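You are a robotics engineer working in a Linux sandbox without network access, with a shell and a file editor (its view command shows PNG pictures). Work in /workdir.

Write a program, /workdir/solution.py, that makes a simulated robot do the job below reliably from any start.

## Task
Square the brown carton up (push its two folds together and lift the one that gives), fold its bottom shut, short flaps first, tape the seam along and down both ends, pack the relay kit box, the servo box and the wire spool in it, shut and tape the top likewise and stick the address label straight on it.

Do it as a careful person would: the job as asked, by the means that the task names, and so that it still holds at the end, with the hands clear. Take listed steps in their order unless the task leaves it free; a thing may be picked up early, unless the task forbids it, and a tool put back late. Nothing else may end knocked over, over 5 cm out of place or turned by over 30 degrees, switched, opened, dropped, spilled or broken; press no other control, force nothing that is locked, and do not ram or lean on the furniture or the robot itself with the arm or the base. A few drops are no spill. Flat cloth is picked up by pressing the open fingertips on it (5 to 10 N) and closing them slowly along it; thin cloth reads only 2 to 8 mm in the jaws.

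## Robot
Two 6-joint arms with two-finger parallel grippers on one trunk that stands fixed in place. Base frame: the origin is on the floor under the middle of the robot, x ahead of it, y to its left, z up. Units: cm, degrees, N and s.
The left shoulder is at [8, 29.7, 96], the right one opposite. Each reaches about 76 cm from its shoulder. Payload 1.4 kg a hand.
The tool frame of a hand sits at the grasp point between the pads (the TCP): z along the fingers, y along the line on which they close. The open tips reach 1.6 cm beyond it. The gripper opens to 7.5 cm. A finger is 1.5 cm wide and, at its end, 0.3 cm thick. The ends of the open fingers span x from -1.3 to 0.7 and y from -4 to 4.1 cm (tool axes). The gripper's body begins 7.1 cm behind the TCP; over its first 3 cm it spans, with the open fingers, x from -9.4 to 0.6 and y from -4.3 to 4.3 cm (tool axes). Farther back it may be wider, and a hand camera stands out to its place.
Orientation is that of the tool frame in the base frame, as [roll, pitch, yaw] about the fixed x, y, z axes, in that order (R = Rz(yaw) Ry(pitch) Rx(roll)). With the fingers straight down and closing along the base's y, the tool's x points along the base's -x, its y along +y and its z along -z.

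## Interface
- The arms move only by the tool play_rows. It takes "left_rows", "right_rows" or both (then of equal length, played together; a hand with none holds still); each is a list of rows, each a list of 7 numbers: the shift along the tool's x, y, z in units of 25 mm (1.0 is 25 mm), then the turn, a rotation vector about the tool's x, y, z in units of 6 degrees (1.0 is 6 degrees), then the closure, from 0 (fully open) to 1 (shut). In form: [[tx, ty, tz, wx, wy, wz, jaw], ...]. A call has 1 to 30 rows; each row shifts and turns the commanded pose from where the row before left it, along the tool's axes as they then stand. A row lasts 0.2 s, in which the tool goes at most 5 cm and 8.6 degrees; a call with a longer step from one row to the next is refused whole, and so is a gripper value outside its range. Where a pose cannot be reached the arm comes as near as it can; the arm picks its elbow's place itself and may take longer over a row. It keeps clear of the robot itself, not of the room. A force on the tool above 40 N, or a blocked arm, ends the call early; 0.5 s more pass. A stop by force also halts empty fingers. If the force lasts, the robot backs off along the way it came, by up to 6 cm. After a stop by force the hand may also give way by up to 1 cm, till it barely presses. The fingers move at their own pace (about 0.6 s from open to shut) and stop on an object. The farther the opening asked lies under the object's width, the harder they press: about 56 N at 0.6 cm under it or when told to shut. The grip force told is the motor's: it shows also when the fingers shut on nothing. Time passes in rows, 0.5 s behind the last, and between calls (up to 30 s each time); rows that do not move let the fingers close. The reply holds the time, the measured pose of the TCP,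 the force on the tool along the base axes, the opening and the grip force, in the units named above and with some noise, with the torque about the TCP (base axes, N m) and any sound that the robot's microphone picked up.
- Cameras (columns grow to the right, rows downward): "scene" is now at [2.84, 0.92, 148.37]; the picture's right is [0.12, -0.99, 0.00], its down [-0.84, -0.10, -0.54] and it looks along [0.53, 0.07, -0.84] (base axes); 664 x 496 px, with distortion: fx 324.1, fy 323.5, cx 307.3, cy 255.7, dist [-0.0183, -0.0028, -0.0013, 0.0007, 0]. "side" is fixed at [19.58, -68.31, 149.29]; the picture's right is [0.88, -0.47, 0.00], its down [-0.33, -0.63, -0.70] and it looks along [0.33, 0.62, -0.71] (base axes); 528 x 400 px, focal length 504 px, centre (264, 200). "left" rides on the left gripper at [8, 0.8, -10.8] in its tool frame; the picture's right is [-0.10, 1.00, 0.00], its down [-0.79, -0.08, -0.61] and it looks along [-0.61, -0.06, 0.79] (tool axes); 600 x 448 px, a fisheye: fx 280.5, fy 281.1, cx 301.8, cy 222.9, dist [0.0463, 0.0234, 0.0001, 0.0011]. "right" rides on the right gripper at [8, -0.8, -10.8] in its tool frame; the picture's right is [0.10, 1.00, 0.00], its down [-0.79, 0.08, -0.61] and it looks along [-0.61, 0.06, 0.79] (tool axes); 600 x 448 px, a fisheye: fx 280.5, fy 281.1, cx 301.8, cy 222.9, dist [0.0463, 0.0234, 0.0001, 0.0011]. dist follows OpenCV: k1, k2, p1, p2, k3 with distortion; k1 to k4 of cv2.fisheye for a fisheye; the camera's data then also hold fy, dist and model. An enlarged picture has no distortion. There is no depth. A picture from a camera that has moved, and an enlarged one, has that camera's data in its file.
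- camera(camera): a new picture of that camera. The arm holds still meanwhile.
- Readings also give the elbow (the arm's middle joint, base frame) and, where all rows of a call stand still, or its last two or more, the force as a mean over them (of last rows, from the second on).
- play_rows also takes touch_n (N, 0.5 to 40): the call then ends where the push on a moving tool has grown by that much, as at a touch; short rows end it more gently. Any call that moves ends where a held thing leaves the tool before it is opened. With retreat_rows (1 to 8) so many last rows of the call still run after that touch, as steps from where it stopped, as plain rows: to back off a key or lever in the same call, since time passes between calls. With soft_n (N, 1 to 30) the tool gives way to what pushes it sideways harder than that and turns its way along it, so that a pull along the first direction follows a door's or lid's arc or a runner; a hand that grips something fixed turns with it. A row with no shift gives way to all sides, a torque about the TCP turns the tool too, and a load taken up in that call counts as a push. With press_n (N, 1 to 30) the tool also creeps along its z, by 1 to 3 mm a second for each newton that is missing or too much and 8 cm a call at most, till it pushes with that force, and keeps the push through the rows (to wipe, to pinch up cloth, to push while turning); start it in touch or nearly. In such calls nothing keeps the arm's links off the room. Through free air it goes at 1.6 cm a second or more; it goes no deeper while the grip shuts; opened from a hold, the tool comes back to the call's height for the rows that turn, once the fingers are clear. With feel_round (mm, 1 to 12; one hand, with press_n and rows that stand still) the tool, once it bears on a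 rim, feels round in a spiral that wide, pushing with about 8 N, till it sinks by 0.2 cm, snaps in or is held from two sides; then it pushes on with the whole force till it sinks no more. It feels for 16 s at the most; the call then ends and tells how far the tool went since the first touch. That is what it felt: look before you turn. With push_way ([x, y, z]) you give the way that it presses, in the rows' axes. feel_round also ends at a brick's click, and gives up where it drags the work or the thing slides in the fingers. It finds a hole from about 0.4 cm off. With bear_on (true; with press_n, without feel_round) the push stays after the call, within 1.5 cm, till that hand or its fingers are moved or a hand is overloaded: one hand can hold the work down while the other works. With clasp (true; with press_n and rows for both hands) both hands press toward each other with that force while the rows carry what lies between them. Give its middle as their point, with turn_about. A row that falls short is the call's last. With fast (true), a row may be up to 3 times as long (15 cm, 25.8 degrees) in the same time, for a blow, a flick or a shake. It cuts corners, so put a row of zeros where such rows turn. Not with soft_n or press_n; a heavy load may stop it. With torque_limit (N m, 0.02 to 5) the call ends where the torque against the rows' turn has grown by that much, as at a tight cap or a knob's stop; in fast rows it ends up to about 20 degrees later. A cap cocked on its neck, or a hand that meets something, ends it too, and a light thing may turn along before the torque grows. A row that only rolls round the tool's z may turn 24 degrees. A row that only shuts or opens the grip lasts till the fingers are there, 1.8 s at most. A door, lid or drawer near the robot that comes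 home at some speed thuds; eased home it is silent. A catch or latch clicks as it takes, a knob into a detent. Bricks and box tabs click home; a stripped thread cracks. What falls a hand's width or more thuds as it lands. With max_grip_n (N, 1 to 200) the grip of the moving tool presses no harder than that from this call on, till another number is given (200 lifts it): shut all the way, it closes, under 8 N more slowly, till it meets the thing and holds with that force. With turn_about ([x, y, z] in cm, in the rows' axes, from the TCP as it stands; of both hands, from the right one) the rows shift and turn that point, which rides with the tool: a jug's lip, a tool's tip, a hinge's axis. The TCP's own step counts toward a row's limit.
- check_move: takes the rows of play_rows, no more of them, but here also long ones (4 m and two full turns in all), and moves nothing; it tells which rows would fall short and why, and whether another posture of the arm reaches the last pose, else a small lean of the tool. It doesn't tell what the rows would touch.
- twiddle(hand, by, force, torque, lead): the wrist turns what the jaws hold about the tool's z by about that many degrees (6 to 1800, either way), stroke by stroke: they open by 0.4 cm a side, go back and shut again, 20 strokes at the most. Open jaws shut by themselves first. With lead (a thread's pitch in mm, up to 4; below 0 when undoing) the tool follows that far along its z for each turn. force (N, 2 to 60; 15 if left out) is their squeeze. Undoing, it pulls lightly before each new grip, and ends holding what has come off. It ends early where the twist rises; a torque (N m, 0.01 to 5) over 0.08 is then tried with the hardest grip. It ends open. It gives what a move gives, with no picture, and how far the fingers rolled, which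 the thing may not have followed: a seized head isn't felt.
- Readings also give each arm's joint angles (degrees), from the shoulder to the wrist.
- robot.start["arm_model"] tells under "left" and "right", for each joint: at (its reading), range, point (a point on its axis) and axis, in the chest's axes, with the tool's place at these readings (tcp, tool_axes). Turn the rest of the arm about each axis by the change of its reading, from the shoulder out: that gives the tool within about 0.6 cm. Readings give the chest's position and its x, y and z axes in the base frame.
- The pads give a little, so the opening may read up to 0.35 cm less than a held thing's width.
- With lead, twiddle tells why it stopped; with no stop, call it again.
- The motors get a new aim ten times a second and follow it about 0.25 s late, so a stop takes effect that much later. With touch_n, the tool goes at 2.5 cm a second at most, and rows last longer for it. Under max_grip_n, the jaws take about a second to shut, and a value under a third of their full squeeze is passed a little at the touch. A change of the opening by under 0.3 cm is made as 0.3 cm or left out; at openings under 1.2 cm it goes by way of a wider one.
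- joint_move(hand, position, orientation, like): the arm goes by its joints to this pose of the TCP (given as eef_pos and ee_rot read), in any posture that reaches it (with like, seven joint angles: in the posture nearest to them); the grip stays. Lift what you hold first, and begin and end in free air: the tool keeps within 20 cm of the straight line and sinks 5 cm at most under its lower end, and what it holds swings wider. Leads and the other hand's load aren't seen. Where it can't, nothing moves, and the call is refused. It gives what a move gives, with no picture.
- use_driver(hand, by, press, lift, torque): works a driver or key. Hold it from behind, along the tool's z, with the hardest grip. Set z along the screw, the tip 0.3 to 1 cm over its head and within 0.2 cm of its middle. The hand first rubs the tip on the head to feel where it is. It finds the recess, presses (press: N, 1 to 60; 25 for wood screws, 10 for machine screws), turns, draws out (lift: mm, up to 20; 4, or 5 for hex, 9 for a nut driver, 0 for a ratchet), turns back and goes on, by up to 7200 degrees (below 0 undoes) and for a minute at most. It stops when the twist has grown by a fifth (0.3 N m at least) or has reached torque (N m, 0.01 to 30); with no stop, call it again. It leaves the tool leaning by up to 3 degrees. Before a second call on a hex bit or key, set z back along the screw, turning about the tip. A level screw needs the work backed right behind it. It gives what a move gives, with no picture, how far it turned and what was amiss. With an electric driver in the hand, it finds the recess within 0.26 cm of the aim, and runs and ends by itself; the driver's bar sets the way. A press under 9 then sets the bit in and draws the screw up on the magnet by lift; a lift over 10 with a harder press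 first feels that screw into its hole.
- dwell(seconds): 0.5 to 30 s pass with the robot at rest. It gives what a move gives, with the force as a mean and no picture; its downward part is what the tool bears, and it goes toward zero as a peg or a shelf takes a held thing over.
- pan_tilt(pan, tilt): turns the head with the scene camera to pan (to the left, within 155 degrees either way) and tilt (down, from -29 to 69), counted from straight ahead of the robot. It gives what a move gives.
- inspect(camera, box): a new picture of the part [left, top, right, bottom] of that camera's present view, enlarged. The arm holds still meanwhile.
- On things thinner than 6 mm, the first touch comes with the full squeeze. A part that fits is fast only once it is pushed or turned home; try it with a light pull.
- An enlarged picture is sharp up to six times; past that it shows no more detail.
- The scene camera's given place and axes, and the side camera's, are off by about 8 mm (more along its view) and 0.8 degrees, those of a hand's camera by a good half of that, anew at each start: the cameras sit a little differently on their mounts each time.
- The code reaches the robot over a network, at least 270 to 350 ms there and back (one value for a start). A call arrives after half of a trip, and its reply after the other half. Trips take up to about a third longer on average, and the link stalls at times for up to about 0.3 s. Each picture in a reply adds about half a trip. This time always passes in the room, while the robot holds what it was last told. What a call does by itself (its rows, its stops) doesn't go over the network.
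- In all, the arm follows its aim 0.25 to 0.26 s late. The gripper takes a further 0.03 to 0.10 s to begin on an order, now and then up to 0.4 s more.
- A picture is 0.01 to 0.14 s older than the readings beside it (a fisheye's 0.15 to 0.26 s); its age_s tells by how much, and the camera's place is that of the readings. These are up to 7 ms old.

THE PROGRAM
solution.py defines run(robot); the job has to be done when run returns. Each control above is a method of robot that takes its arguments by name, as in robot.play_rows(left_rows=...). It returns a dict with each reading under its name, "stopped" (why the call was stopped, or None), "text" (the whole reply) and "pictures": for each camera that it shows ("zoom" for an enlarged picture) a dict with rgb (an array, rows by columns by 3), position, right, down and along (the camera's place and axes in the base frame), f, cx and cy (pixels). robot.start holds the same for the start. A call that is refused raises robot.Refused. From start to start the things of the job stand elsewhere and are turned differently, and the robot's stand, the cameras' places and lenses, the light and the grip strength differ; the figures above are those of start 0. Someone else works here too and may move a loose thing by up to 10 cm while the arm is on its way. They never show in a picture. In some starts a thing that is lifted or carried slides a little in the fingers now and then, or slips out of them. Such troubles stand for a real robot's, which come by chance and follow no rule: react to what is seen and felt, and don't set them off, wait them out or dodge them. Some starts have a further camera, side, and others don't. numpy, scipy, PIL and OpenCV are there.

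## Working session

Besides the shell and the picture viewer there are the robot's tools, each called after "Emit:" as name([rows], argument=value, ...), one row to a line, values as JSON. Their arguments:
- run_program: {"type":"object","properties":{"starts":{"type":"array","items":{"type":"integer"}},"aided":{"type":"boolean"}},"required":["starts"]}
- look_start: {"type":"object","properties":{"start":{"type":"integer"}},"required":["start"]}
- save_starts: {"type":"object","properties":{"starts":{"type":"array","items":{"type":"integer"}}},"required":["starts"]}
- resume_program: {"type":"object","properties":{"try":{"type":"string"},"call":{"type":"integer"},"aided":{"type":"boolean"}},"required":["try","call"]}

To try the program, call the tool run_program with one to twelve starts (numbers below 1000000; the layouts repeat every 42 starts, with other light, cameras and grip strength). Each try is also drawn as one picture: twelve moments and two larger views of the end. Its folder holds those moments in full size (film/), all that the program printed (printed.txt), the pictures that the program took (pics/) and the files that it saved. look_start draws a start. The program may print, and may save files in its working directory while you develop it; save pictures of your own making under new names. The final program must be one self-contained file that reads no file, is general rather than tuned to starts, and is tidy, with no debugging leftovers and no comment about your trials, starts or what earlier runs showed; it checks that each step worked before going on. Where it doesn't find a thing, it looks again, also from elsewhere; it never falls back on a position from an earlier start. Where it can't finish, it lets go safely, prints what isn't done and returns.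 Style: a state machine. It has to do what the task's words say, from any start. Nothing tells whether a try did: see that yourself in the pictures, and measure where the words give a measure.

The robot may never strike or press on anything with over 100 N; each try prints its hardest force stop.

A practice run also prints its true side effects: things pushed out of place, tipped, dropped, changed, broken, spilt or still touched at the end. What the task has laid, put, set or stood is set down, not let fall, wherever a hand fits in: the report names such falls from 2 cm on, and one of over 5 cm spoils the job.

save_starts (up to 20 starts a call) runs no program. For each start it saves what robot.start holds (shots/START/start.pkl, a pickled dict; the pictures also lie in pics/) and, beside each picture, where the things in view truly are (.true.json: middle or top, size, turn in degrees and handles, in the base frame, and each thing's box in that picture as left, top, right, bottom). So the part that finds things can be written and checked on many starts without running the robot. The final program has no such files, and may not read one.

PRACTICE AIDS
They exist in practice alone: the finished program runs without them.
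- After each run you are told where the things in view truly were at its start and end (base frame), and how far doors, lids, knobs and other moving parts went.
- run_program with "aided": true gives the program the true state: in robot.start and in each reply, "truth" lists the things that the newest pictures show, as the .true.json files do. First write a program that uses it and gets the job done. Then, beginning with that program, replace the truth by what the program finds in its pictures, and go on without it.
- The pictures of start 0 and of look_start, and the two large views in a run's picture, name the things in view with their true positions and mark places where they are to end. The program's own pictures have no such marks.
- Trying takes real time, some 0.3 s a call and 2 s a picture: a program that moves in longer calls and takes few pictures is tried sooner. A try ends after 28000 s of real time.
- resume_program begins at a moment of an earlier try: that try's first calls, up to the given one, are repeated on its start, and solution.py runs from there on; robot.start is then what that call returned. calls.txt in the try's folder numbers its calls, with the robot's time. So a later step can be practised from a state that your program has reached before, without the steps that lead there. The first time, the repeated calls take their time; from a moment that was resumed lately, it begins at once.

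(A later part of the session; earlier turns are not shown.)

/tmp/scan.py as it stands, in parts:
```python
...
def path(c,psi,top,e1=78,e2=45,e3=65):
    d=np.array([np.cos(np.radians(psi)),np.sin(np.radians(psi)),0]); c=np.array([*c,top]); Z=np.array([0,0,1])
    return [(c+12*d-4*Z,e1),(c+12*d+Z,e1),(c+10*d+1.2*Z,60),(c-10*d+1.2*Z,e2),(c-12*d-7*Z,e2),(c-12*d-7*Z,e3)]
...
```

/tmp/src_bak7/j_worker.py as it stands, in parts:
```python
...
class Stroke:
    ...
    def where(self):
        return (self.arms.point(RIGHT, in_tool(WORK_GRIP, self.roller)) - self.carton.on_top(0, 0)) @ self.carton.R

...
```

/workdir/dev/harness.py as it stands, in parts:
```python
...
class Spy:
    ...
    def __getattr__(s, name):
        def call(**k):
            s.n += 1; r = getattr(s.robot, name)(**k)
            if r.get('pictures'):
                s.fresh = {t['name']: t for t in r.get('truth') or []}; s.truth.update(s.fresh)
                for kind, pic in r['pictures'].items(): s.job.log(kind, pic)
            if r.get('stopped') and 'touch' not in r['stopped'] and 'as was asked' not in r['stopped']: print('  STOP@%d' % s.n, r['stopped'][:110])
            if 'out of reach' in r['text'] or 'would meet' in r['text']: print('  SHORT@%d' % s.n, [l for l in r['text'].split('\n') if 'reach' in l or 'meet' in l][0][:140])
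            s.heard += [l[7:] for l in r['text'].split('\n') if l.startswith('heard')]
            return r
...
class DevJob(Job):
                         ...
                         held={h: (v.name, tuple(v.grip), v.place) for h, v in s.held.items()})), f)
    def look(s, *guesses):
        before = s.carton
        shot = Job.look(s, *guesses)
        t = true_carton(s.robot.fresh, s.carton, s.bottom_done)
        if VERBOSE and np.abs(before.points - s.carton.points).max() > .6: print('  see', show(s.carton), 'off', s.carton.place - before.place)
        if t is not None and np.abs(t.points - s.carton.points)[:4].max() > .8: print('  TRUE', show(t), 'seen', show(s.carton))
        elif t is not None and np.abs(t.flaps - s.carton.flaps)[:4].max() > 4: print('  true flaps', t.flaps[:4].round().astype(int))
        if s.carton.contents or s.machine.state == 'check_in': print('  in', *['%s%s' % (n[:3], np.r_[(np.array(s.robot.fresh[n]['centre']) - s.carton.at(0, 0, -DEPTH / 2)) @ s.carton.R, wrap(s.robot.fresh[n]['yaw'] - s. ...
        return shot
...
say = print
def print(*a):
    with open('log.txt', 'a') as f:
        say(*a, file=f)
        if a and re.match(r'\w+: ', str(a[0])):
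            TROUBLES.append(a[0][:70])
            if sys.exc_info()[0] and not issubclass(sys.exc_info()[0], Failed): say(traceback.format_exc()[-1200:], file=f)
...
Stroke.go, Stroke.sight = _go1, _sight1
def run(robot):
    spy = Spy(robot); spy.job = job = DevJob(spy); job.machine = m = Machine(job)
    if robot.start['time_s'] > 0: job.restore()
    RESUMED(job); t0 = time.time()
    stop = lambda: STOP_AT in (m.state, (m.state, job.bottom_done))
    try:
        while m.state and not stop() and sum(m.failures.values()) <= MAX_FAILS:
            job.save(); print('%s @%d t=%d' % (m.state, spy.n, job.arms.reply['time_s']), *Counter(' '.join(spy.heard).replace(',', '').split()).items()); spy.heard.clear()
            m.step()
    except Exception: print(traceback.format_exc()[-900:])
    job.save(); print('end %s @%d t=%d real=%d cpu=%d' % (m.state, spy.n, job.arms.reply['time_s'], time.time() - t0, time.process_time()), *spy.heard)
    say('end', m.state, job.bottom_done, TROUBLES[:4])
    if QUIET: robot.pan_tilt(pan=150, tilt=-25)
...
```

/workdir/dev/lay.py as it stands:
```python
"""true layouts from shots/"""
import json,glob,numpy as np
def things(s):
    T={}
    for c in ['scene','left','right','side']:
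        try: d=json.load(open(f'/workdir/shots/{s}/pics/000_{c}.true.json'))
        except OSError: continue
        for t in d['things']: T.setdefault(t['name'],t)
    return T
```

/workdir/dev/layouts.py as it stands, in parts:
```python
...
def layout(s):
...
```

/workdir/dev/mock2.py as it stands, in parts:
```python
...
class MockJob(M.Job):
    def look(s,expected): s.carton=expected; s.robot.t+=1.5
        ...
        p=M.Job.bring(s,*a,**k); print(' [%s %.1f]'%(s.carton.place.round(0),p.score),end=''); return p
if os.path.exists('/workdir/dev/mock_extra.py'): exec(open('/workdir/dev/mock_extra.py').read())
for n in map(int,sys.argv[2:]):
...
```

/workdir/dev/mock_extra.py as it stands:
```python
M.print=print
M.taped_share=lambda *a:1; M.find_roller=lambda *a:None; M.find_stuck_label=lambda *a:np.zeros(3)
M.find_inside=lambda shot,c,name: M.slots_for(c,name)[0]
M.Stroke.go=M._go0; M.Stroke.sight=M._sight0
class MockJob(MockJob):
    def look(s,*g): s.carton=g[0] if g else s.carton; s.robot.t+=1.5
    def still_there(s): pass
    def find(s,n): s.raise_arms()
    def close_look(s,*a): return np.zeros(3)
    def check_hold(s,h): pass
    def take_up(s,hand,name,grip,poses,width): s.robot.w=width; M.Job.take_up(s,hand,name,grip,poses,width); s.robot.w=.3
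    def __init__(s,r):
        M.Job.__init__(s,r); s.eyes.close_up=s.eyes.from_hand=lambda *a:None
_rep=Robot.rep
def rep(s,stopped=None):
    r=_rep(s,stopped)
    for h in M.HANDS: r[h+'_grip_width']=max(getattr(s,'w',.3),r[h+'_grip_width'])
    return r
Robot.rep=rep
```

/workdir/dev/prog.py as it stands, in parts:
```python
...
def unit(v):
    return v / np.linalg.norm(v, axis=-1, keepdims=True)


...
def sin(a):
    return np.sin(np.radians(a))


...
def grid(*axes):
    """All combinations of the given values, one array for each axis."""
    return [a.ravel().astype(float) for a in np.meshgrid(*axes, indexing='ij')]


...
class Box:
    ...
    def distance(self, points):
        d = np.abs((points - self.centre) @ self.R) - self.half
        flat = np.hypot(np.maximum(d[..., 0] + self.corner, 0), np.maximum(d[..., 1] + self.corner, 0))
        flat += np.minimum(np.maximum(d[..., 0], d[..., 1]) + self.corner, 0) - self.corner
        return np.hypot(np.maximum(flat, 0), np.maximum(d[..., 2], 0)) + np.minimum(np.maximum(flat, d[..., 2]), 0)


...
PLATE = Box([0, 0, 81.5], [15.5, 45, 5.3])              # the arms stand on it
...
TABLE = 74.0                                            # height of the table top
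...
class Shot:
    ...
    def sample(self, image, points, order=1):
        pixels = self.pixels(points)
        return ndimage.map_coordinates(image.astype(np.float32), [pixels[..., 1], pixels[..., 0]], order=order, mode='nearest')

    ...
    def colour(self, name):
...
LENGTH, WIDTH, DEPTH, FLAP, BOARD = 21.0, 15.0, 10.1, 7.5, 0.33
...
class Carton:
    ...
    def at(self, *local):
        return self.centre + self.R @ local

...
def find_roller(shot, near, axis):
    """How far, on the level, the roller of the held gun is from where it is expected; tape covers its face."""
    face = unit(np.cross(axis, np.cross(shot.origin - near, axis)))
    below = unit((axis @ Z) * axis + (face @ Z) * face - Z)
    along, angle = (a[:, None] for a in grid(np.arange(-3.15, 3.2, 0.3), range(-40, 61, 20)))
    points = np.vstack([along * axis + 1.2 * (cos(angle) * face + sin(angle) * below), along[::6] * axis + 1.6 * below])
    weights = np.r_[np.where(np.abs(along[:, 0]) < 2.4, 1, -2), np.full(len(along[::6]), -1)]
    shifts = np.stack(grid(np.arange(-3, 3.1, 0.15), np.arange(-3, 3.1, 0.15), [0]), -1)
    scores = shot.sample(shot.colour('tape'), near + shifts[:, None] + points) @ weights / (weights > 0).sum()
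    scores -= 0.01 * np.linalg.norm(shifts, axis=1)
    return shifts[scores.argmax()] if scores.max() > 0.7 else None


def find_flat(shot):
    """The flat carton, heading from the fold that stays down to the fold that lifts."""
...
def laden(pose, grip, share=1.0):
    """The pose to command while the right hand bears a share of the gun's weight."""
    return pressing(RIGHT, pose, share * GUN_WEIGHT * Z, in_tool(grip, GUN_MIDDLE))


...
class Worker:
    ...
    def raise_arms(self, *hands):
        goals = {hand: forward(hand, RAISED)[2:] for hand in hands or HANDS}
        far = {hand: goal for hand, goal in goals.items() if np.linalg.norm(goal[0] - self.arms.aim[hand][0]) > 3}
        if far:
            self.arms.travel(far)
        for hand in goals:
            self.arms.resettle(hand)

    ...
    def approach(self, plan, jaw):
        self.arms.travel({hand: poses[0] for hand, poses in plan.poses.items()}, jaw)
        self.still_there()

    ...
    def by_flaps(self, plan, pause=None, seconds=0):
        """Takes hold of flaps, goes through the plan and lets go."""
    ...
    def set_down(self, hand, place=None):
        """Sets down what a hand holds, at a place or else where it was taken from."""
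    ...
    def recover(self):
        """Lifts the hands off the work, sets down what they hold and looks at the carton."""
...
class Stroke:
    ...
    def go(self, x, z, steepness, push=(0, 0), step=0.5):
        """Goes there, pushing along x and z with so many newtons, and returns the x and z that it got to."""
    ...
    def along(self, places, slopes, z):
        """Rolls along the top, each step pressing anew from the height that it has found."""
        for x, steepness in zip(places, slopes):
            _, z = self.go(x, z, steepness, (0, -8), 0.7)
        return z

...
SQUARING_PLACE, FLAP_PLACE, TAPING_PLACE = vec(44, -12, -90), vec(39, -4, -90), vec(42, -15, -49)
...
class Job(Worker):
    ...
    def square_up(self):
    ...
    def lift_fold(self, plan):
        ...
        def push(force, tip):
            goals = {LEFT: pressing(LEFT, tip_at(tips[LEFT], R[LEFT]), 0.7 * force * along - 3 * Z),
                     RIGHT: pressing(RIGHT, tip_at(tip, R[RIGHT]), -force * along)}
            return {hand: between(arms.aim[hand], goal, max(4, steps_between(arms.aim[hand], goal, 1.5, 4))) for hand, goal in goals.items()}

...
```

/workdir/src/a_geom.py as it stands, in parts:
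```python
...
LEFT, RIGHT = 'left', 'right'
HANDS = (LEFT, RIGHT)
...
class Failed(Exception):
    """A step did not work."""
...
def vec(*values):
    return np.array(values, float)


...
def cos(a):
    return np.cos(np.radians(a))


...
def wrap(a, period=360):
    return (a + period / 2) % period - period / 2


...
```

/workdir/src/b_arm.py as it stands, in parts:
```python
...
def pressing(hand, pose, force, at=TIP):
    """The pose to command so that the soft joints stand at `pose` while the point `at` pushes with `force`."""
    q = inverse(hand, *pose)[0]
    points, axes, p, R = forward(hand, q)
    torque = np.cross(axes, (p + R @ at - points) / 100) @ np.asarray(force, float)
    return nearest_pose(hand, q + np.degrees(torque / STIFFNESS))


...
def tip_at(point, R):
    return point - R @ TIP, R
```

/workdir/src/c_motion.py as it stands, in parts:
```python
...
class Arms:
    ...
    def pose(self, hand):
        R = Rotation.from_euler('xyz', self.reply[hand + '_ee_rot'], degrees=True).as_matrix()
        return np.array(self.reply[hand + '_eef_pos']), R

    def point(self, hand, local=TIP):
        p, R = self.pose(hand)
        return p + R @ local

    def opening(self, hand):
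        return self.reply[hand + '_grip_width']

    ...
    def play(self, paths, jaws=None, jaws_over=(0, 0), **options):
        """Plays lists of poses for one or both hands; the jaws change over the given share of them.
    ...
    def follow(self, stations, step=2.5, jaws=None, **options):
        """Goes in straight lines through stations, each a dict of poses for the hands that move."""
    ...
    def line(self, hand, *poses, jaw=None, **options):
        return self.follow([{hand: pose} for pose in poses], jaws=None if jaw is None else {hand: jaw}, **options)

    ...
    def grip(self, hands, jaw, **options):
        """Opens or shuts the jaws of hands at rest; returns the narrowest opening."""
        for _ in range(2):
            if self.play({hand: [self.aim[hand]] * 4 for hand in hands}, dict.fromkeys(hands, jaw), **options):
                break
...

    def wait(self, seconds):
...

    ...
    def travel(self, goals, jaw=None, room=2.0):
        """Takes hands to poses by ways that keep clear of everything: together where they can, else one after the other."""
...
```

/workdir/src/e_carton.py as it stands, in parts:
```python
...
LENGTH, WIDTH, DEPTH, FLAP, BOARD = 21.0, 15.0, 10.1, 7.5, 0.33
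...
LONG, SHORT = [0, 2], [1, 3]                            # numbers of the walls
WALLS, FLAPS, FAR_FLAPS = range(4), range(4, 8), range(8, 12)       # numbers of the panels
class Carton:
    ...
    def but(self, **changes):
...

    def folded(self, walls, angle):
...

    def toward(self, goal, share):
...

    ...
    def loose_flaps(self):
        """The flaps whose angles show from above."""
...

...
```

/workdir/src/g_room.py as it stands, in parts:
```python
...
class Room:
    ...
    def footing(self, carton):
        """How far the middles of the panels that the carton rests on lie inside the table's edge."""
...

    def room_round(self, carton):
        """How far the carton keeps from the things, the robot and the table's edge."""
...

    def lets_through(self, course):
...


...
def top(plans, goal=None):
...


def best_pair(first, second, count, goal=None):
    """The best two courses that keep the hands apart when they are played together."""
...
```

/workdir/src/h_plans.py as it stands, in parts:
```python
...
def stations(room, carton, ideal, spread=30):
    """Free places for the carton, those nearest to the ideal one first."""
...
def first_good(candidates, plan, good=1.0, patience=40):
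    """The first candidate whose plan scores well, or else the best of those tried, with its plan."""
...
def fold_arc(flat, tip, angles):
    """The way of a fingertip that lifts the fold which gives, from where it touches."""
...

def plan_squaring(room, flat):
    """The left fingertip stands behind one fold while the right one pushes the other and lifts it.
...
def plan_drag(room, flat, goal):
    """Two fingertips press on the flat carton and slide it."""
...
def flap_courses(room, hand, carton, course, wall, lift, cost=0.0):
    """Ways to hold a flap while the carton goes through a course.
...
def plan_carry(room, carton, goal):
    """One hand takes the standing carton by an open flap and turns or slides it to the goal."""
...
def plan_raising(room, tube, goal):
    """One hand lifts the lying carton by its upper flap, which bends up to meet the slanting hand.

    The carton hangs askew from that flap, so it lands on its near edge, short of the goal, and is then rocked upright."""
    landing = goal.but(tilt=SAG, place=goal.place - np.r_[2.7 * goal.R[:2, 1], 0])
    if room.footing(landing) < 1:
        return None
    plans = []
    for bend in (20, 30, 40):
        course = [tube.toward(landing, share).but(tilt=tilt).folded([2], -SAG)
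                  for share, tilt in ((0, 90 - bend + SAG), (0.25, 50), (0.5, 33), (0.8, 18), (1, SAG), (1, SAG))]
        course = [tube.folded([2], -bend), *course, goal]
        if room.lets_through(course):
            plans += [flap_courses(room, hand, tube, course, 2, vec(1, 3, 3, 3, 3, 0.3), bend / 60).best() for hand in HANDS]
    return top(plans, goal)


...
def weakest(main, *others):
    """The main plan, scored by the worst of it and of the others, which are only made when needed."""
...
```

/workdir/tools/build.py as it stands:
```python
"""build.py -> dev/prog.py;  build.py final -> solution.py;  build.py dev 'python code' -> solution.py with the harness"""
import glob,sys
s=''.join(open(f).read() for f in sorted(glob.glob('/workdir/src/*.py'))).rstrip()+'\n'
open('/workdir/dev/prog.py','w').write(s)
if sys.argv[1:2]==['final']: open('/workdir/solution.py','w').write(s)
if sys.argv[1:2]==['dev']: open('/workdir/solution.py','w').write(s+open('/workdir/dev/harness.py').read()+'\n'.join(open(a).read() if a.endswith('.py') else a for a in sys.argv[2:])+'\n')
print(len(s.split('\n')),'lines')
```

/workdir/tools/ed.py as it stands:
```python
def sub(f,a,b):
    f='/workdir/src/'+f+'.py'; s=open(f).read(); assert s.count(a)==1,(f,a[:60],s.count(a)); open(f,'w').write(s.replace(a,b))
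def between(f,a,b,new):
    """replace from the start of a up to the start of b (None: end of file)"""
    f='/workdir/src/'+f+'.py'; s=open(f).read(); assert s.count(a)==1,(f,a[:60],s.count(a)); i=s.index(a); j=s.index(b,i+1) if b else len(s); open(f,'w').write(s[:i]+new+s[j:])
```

```bash
cd /workdir && cat > /tmp/e2.py <<'E'
from ed import sub, between
between('h_plans', "def plan_drag(", "    pairs = []\n    for swing", '''def plan_drag(room, flat, goal):
    """Two fingertips press on the flat carton and slide it toward a goal, turning it by 45 degrees at the most."""
    angle = wrap(goal.place[2] - flat.place[2])
    goal = flat.toward(goal.but(place=vec(*goal.place[:2], flat.place[2] + angle)), 1 / np.ceil(abs(angle) / 45 + 0.01))
    course = [flat.toward(goal, share) for share in np.linspace(0, 1, 4)]
    if not room.lets_through(course):
        return None
''')
sub('h_plans', "        pairs.append(best_pair(*courses, count=8))\n    return top(pairs)", "        pairs.append(best_pair(*courses, count=8))\n    return top(pairs, goal)")
between('k_job', "    def square_up(self):", "    def lift_fold", '''    def square_up(self):
        flat, room = self.carton, self.room
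        if flat.corner > 30:
            return 'stand_up'
        plan = plan_squaring(room, flat) if abs(wrap(flat.place[2] + 90)) < 70 else None
        if not plan or plan.score < 0.5:
            _, way = first_good(stations(room, flat, SQUARING_PLACE),
                                lambda goal: weakest(plan_drag(room, flat, goal), lambda: plan_squaring(room, goal)), 1.3)
            if way and (not plan or way.score > plan.score + 0.3):
                self.drag(way)
                return 'square_up'
        if not plan:
            raise Failed('there is no room to square the carton up')
        self.lift_fold(plan)
        if self.carton.corner < 30:
            raise Failed('the carton stayed flat')
        return 'stand_up'

''')
between('k_job', "        arms.play(push(6, tips[RIGHT]))", "    def stand_up", '''        def span():
            return (arms.point(RIGHT) - arms.point(LEFT)) @ along

        arms.play(push(6, tips[RIGHT]))
        shut, fold = span(), tips[RIGHT]
        for force in (6, 12, 17, 22, 27, 32):
            if not arms.play(push(force, fold + 0.8 * Z)) or span() < shut - 3:
                break
            LOG('ramp', force, shut - span(), arms)
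        for angle, force in ((6, 14), (15, 10), (30, 7), (45, 6)):
            arms.play(push(force, fold_arc(flat, fold, [angle])[0]))
            LOG('arc', angle, shut - span(), arms)
        opened = span() < shut - 2.7
        if opened:
            for angle, force in ((60, 5), (75, 4), (90, 3), (100, 2), (107, 2)):
                arms.play(push(force, fold_arc(flat, fold, [angle])[0]))
            arms.wait(30)
        back = fold_arc(flat, fold, (90, 75, 60, 45) if opened else (30, 15, 6))
        arms.line(RIGHT, *[tip_at(tip + 0.6 * along, R[RIGHT]) for tip in back], step=1)
        arms.follow([{LEFT: tip_at(tips[LEFT] + 2.5 * (Z - 0.7 * along), R[LEFT]),
                      RIGHT: tip_at(back[-1] + 2 * along + 5 * Z, R[RIGHT])}], step=1.5)
        self.raise_arms()
        self.look(flat.but(corner=60, place=flat.place - np.r_[along[:2] * (1 + WIDTH / 2 * (1 - cos(60))), 0]), flat)

    def drag(self, plan):
        """Slides the flat carton under two fingertips."""
        def above(step, height):
            return {hand: (poses[step][0] + height * Z, poses[step][1]) for hand, poses in plan.poses.items()}

        self.arms.travel(above(0, 4), 1)
        self.still_there()
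        self.arms.follow([above(0, 0.5)], step=1)
        self.arms.follow([{hand: pressing(hand, pose, -7 * Z) for hand, pose in above(k, 0).items()} for k in range(4)], step=0.8)
        self.arms.follow([above(3, 0.5), above(3, 4)], step=1)
        self.raise_arms()
        self.look(plan.goal, self.carton)

''')
sub('k_job', "lambda c: plan_carry(self.room, tube, c), 1.2)", "lambda c: plan_raising(self.room, tube, c), 1.2)")
sub('k_job', "self.by_flaps(plan, 6, seconds)", "self.by_flaps(plan, 7, seconds)")
sub('k_job', '''            self.carton = self.carton.folded(SHORT, 90)
            self.raise_arms()
            self.look()''', '''            self.raise_arms()
            self.look(self.carton.folded(SHORT, 90), refolded=True)''')
sub('k_job', "self.look(self.carton.folded([walls[hand]], 52))", "self.look(self.carton.folded([walls[hand]], 52), refolded=True)")
sub('j_worker', "def look(self, *guesses):", "def look(self, *guesses, refolded=False):")
sub('j_worker', "guess.loose_flaps())", "guess.loose_flaps(refolded))")
between('e_carton', "    def loose_flaps(", "    def outward", '''    def loose_flaps(self, refolded):
        """The flaps that show from above, with the angles at which each may stand."""
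        if self.tilt or self.flaps[LONG].min() > 80:
            return {}
        shown = LONG if self.flaps[LONG].max() > 30 else WALLS
        if refolded:
            return {k: np.arange(-40, 92 if k in LONG else 130, 3.0) for k in shown}
        return {k: np.arange(-24, 25, 3.0) for k in shown if self.flaps[k] < 30}

''')
sub('e_fit', '''                angles = np.arange(-40, 92 if k in LONG else 130, 3.0)
                carton = max((carton.folded([k], a) for a in angles), key=self.score)''', '''                carton = max((carton.folded([k], a) for a in flaps[k]), key=self.score)''')
sub('e_fit', "with the named flaps free to stand at any angle.", "with the named flaps free to stand at any of the angles given for them.")
between('j_worker', "    def by_flaps(", "    def by_clasp", '''    def by_flaps(self, plan, pause=None, seconds=0):
        """Takes hold of flaps, goes through the plan and lets go."""
        hands, count, before = list(plan.poses), len(next(iter(plan.poses.values()))), self.carton
        self.approach(plan, 0.5 if before.tilt == 0 else 0.07)
        self.play(plan, [1], step=1.2)
        if before.tilt:
            self.play(plan, [2], step=0.5, jaws=dict.fromkeys(hands, 0.75), jaws_over=(0, 1))
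        held = self.arms.grip(hands, 1) > 0.1
        if held:
            self.play(plan, range(2, pause or count - 1), step=1.5)
            if pause:
                self.arms.wait(seconds)
                self.play(plan, range(pause, count - 1), step=1.5)
            self.carton = plan.goal
        self.arms.grip(hands, 0.55)
        self.play(plan, [-1 if held else 0], step=1.5)
        self.raise_arms(*hands)
        self.look(*((self.carton, before) if before.tilt else ()))
        if not held:
            raise Failed('the flap was missed')

''')
between('j_worker', "    def recover(self):", "class Stroke", '''    def recover(self):
        """Takes the push off the work, lifts the hands, sets down what they hold and looks at the carton."""
        arms = self.arms
        low = {hand: arms.pose(hand) for hand in HANDS if arms.point(hand)[2] < TABLE + 24}
        if RIGHT in low and RIGHT in self.held and self.held[RIGHT].name == 'gun':
            low[RIGHT] = laden(low[RIGHT], self.held[RIGHT].grip)
        if low:
            on_flaps = {hand: 0.7 for hand in low if 0.15 < arms.opening(hand) < 0.6}
            arms.follow([low], step=0.7, jaws=on_flaps)
            arms.follow([{hand: (p + 7 * Z, R) for hand, (p, R) in low.items()}], step=1)
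        for hand in list(self.held):
            self.check_hold(hand)
            self.set_down(hand)
        self.raise_arms()
        if self.carton:
            self.look(refolded=True)


''')
E
PYTHONPATH=tools python3 /tmp/e2.py
python3 - <<'E'
s=open('/workdir/dev/harness.py').read()
s=s.replace("def look(s, *guesses):","def look(s, *guesses, **k):").replace("Job.look(s, *guesses)","Job.look(s, *guesses, **k)")
s=s.replace("if 'reach' in l or 'meet' in l][0][:140])","if 'reach' in l or 'meet' in l][0][:230], [np.round(r[h + '_joint angles']) for h in HANDS])")
s=s.replace("def run(robot):","""def LOG(what, value, shrink, arms):
    with open('sq.txt', 'a') as f: say(what, value, '%.1f' % shrink, arms.point(LEFT), arms.point(RIGHT), np.array(arms.reply['right_force']), file=f)
def run(robot):""")
open('/workdir/dev/harness.py','w').write(s)
s=open('/workdir/dev/mock_extra.py').read()
s=s.replace("def look(s,*g):","def look(s,*g,**k):")+"M.LOG=lambda *a:None\n"
open('/workdir/dev/mock_extra.py','w').write(s)
E
python3 tools/build.py dev && (python3 dev/mock2.py true_up $(seq 0 20) > /tmp/a.txt & python3 dev/mock2.py true_up $(seq 21 41) > /tmp/b.txt; wait; cat /tmp/a.txt /tmp/b.txt | sed 's/ | /|/g' | cut -c1-190)
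```

```text
2308 lines
0|square_up|stand_up  t=106 cpu=2
1|square_up|square_up|stand_up  t=123 cpu=2
2|square_up|stand_up  t=105 cpu=1
3|square_up|stand_up  t=105 cpu=0
4|square_up|stand_up  t=107 cpu=3
5|square_up|stand_up  t=105 cpu=1
6|square_up|stand_up  t=107 cpu=2
7|square_up|square_up|square_up|square_up|stand_up (13s)  t=182 cpu=17
8|square_up|stand_up  t=107 cpu=0
9|square_up|square_up|stand_up  t=131 cpu=2
10|square_up|stand_up  t=106 cpu=2
11|square_up|stand_up  t=105 cpu=1
12|square_up|stand_up  t=107 cpu=1
13|square_up|square_up|stand_up  t=130 cpu=5
14|square_up|stand_up  t=104 cpu=0
15|square_up|square_up|stand_up  t=125 cpu=5
16|square_up|stand_up  t=106 cpu=1
17|square_up|stand_up  t=108 cpu=2
18|square_up|stand_up FAILED there is no room to stand the carton up  t=82 cpu=23
19|square_up|stand_up  t=106 cpu=1
20|square_up|square_up|stand_up (6s)  t=130 cpu=9
21|square_up|square_up|stand_up  t=132 cpu=6
22|square_up|square_up|stand_up  t=133 cpu=3
23|square_up|stand_up  t=108 cpu=2
24|square_up|stand_up  t=104 cpu=1
25|square_up|stand_up  t=106 cpu=1
26|square_up|square_up|stand_up  t=130 cpu=6
27|square_up|square_up|stand_up  t=129 cpu=1
28|square_up|square_up|stand_up  t=131 cpu=8
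29|square_up|stand_up  t=107 cpu=1
30|square_up|square_up|stand_up  t=132 cpu=5
31|square_up|stand_up  t=105 cpu=1
32|square_up|stand_up  t=110 cpu=3
33|square_up|square_up|stand_up  t=130 cpu=4
34|square_up|square_up|stand_up  t=131 cpu=3
35|square_up|stand_up  t=107 cpu=3
36|square_up|stand_up  t=104 cpu=3
37|square_up|stand_up  t=104 cpu=3
38|square_up|square_up|stand_up  t=127 cpu=4
39|square_up|stand_up  t=106 cpu=3
40|square_up|square_up|stand_up  t=136 cpu=5
41|square_up|stand_up  t=107 cpu=1
```

```bash
cd /workdir && python3 - <<'E'
import sys; sys.path[:0]=['/workdir/dev']
from layouts import *
r,flat=layout(18); print(flat.place,r.edge,r.places)
along=flat.R[:,0]
tube=flat.but(corner=60, place=flat.place - np.r_[along[:2] * (1 + WIDTH / 2 * (1 - cos(60))), 0])
ideal = vec(*FLAP_PLACE[:2], tube.place[2] / 2 - 45)
S=stations(r,tube.but(tilt=0),ideal,60); print(len(S), r.room_round(tube))
for goal in S[:12]:
    landing = goal.but(tilt=SAG, place=goal.place - np.r_[2.7 * goal.R[:2, 1], 0])
    bend=30
    course = [tube.toward(landing, share).but(tilt=tilt).folded([2], -SAG) for share, tilt in ((0, 90 - bend + SAG), (0.25, 50), (0.5, 33), (0.8, 18), (1, SAG), (1, SAG))]
    course = [tube.folded([2], -bend), *course, goal]
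    print(goal.place,'%.1f'%r.footing(landing),np.array([r.room_round(c) for c in course]),[ '%.1f'%flap_courses(r,h,tube,course,2,vec(1,3,3,3,3,.3)).room.max() for h in HANDS])
E
```

```text
[ 31.1  -14.53 -93.  ] [15.64  0.    0.  ] {'relay kit box': array([ 36.6,  11.5, -83. ]), 'servo box': array([26.7, 13.5, 53. ]), 'wire spool': array([  48.7,   29.1, -144. ]), 'label': array([50.6, 14.6, -1. ]), 'gun': array([ 27.1 , -46.53,  12.  ]), 'leaflet': array([ 56.64, -24.53,   0.  ]), 'wall': array([40. , 43.1,  0. ])}
191 2.671212721057541
[ 35.   -9.  -95.5] 11.7 [2.91 1.4  2.69 2.34 3.36 4.18 4.18 3.59] ['4.0', '2.0']
[ 35.  -12.  -98.5] 11.9 [2.91 1.4  3.47 3.85 4.75 5.94 5.94 5.4 ] ['2.9', '2.0']
[ 32.  -12.  -98.5] 8.9 [2.91 1.4  3.4  4.02 6.29 6.31 6.31 6.74] ['4.0', '2.0']
[ 38.  -15.  -99.5] 15.0 [2.91 1.4  4.25 5.19 6.38 7.04 7.04 7.12] ['1.0', '2.0']
[ 41.  -12.  -96.5] 17.8 [2.91 1.4  3.63 3.85 4.13 4.3  4.3  4.54] ['1.3', '1.0']
[ 41.  -15.  -98.5] 17.9 [2.91 1.4  4.34 5.32 6.41 7.09 7.09 7.42] ['0.1', '1.1']
[ 38.   -6.  -93.5] 14.5 [ 2.91  1.4   2.02  0.98  0.83  0.67  0.67 -0.08] ['4.0', '1.5']
[ 35.   -6.  -93.5] 11.5 [2.91 1.4  1.93 0.9  1.84 1.62 1.62 1.41] ['4.5', '2.0']
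[ 38.  -12.  -97.5] 14.9 [2.91 1.4  3.55 3.76 4.07 4.43 4.43 4.3 ] ['2.3', '2.0']
[ 44.  -12.  -96.5] 20.8 [2.91 1.4  3.68 4.03 4.42 4.64 4.64 4.91] ['0.1', '0.9']
[  35.   -15.  -100.5] 12.1 [2.91 1.4  3.85 5.38 6.69 7.36 7.36 6.99] ['2.2', '2.0']
[ 38.  -12.  -87.5] 14.1 [2.91 1.4  3.45 3.9  5.19 6.66 6.66 6.1 ] ['3.3', '1.0']
```

```bash
cd /workdir && sed -i 's/for bend in (20, 30, 40):/for bend in (20, 30, 40, 50):/' src/h_plans.py && python3 tools/build.py && python3 - <<'E'
import sys,time; sys.path[:0]=['/workdir/dev']
from layouts import *
r,flat=layout(18)
for k in ('relay kit box','servo box'): del r.places[k]
for x in (29,31,33,35,38,42,48,54):
  for corner in (50,70):
    tube=flat.but(corner=corner, place=vec(x,-10,-93)); ideal = vec(*FLAP_PLACE[:2], tube.place[2] / 2 - 45); t=time.time()
    g,p=first_good(stations(r,tube.but(tilt=0),ideal,60),lambda c:plan_raising(r,tube,c),1.2,10) if 1 else 0
    if p:
        (h,P),=p.poses.items(); print(x,corner,g.place,'%.1f'%p.score,h,'slant %.0f'%np.degrees(np.arcsin(-P[2][1][2,2])),'%.0fs'%(time.time()-t))
    else: print(x,corner,None)
E
```

```text
2308 lines
29 50 None
29 70 [ 38.   -3.  -90.5] -0.3 left slant 33 2s
31 50 None
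31 70 [ 38.   -3.  -90.5] -0.3 left slant 33 2s
33 50 None
33 70 [ 38.   -6.  -93.5] -0.0 right slant 34 3s
35 50 [ 38.   -3.  -90.5] -1.4 left slant 33 3s
35 70 [ 35.   -3.  -91.5] 0.9 right slant 42 2s
38 50 [ 35.    0.  -88.5] -0.1 left slant 42 2s
38 70 [ 35.   -3.  -91.5] 1.0 left slant 27 1s
42 50 [ 38.   -3.  -90.5] 0.9 left slant 27 1s
42 70 [ 38.   -3.  -90.5] 1.1 left slant 21 1s
48 50 [ 38.   -3.  -90.5] 1.3 left slant 14 1s
48 70 [ 38.   -3.  -90.5] 1.3 left slant 14 1s
54 50 [ 38.   -3.  -90.5] 1.3 left slant 14 1s
54 70 [ 35.   -3.  -91.5] 1.4 left slant 14 1s
```

```bash
cd /workdir && cat > /tmp/e3.py <<'E'
from ed import sub, between
sub('h_plans', "    if room.room_round(flat.but(corner=105)) < 0.5:\n        return None\n", "    if room.room_round(flat.but(corner=105)) < 0.5 or PLATE.distance(flat.at(0, 0, DEPTH / 2 + FLAP)) < 8:\n        return None\n")
# ---- tape
between('e_things', "def find_roller(", "def find_flat(", '''def find_roller(shot, near, axis):
    """How far, on the level, the roller of the held gun is from where it is expected.

    Tape covers its face, and the end that is toward the camera is dark."""
    face = unit(np.cross(axis, np.cross(shot.origin - near, axis)))
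    below = unit((axis @ Z) * axis + (face @ Z) * face - Z)
    along, angle = (a[:, None] for a in grid(np.arange(-3.15, 3.2, 0.3), range(15, 61, 15)))
    points = np.vstack([along * axis + 1.2 * (cos(angle) * face + sin(angle) * below), along[::4] * axis + 1.6 * below])
    weights = np.r_[np.where(np.abs(along[:, 0]) < 2.4, 1, -2), np.full(len(along[::4]), -1)]
    end = 2.5 * np.sign((shot.origin - near) @ axis) * axis + np.array([0 * face, -0.6 * face, 0.6 * below, -0.6 * below])
    shifts = np.stack(grid(np.arange(-6, 6.1, 0.15), np.arange(-6, 6.1, 0.15), [0]), -1)
    scores = shot.sample(shot.colour('tape'), near + shifts[:, None] + points) @ weights / (weights > 0).sum()
    scores += 0.3 * shot.sample(shot.light < -1, near + shifts[:, None] + end).mean(-1) - 0.01 * np.linalg.norm(shifts, axis=1)
    return shifts[scores.argmax()] if scores.max() > 0.7 else None


''')
E
PYTHONPATH=tools python3 /tmp/e3.py && python3 tools/build.py && sed -i 's/^    return shifts\[scores.argmax()\] if scores.max() > 0.7 else None/    print(round(scores.max(),2),end=" "); return shifts[scores.argmax()] if scores.max() > 0.7 else None/' dev/prog.py && python3 dev/t_roller.py '061_*'; python3 tools/build.py dev 'STOP_AT="fold_short"' 'MAX_FAILS=1.9'; python3 dev/mock2.py true_up 18 4
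```

```text
2311 lines
1.2 /061_start0 30 seen [1.7 2.4 0. ] true [0.9 2.1 0.9]
1.09 /061_start0 42 seen [1.9 1.6 0. ] true [1.  1.5 0.9]
1.15 /061_start0 44 seen [1.7 1.7 0. ] true [1.1 1.5 1.1]
1.29 061_start12 26 seen [ 0.2 -0.6  0. ] true [ 1.  -0.2 -0.8]
1.17 061_start12 28 seen [ 1.3 -0.6  0. ] true [ 1.3 -0.1 -0.5]
1.28 061_start12 89 seen [ 0.6 -2.1  0. ] true [ 1.2 -2.2 -0.6]
1.21 061_start12 91 seen [ 1.2 -1.4  0. ] true [ 1.4 -0.7 -0.4]
1.24 /061_start4 26 seen [ 0.4 -0.7  0. ] true [ 0.5 -0.8 -0.2]
1.29 /061_start4 28 seen [ 0.6 -0.7  0. ] true [ 0.7 -0.8  0.2]
1.24 /061_start4 98 seen [0.4 4.1 0. ] true [ 0.7  4.3 -0.2]
1.27 /061_start4 106 seen [-0.3 -2.1  0. ] true [ 0.4 -1.5 -1. ]
1.1 /061_start4 109 seen [ 0.5 -1.3  0. ] true [ 0.9 -1.1 -0.6]
1.18 /061_start6 35 seen [2.5 0.9 0. ] true [2.  0.8 0.4]
1.15 /061_start6 37 seen [2.3 0.9 0. ] true [1.9 0.9 0.7]
1.26 /061_start6 102 seen [1.8 0.7 0. ] true [2.  1.  0.2]
0.95 /061_start6 104 seen [1.4 0.8 0. ] true [1.8 0.9 0.6]
2311 lines
18 | square_up | square_up | stand_up  t=127 cpu=7
4 | square_up | stand_up  t=107 cpu=2
```

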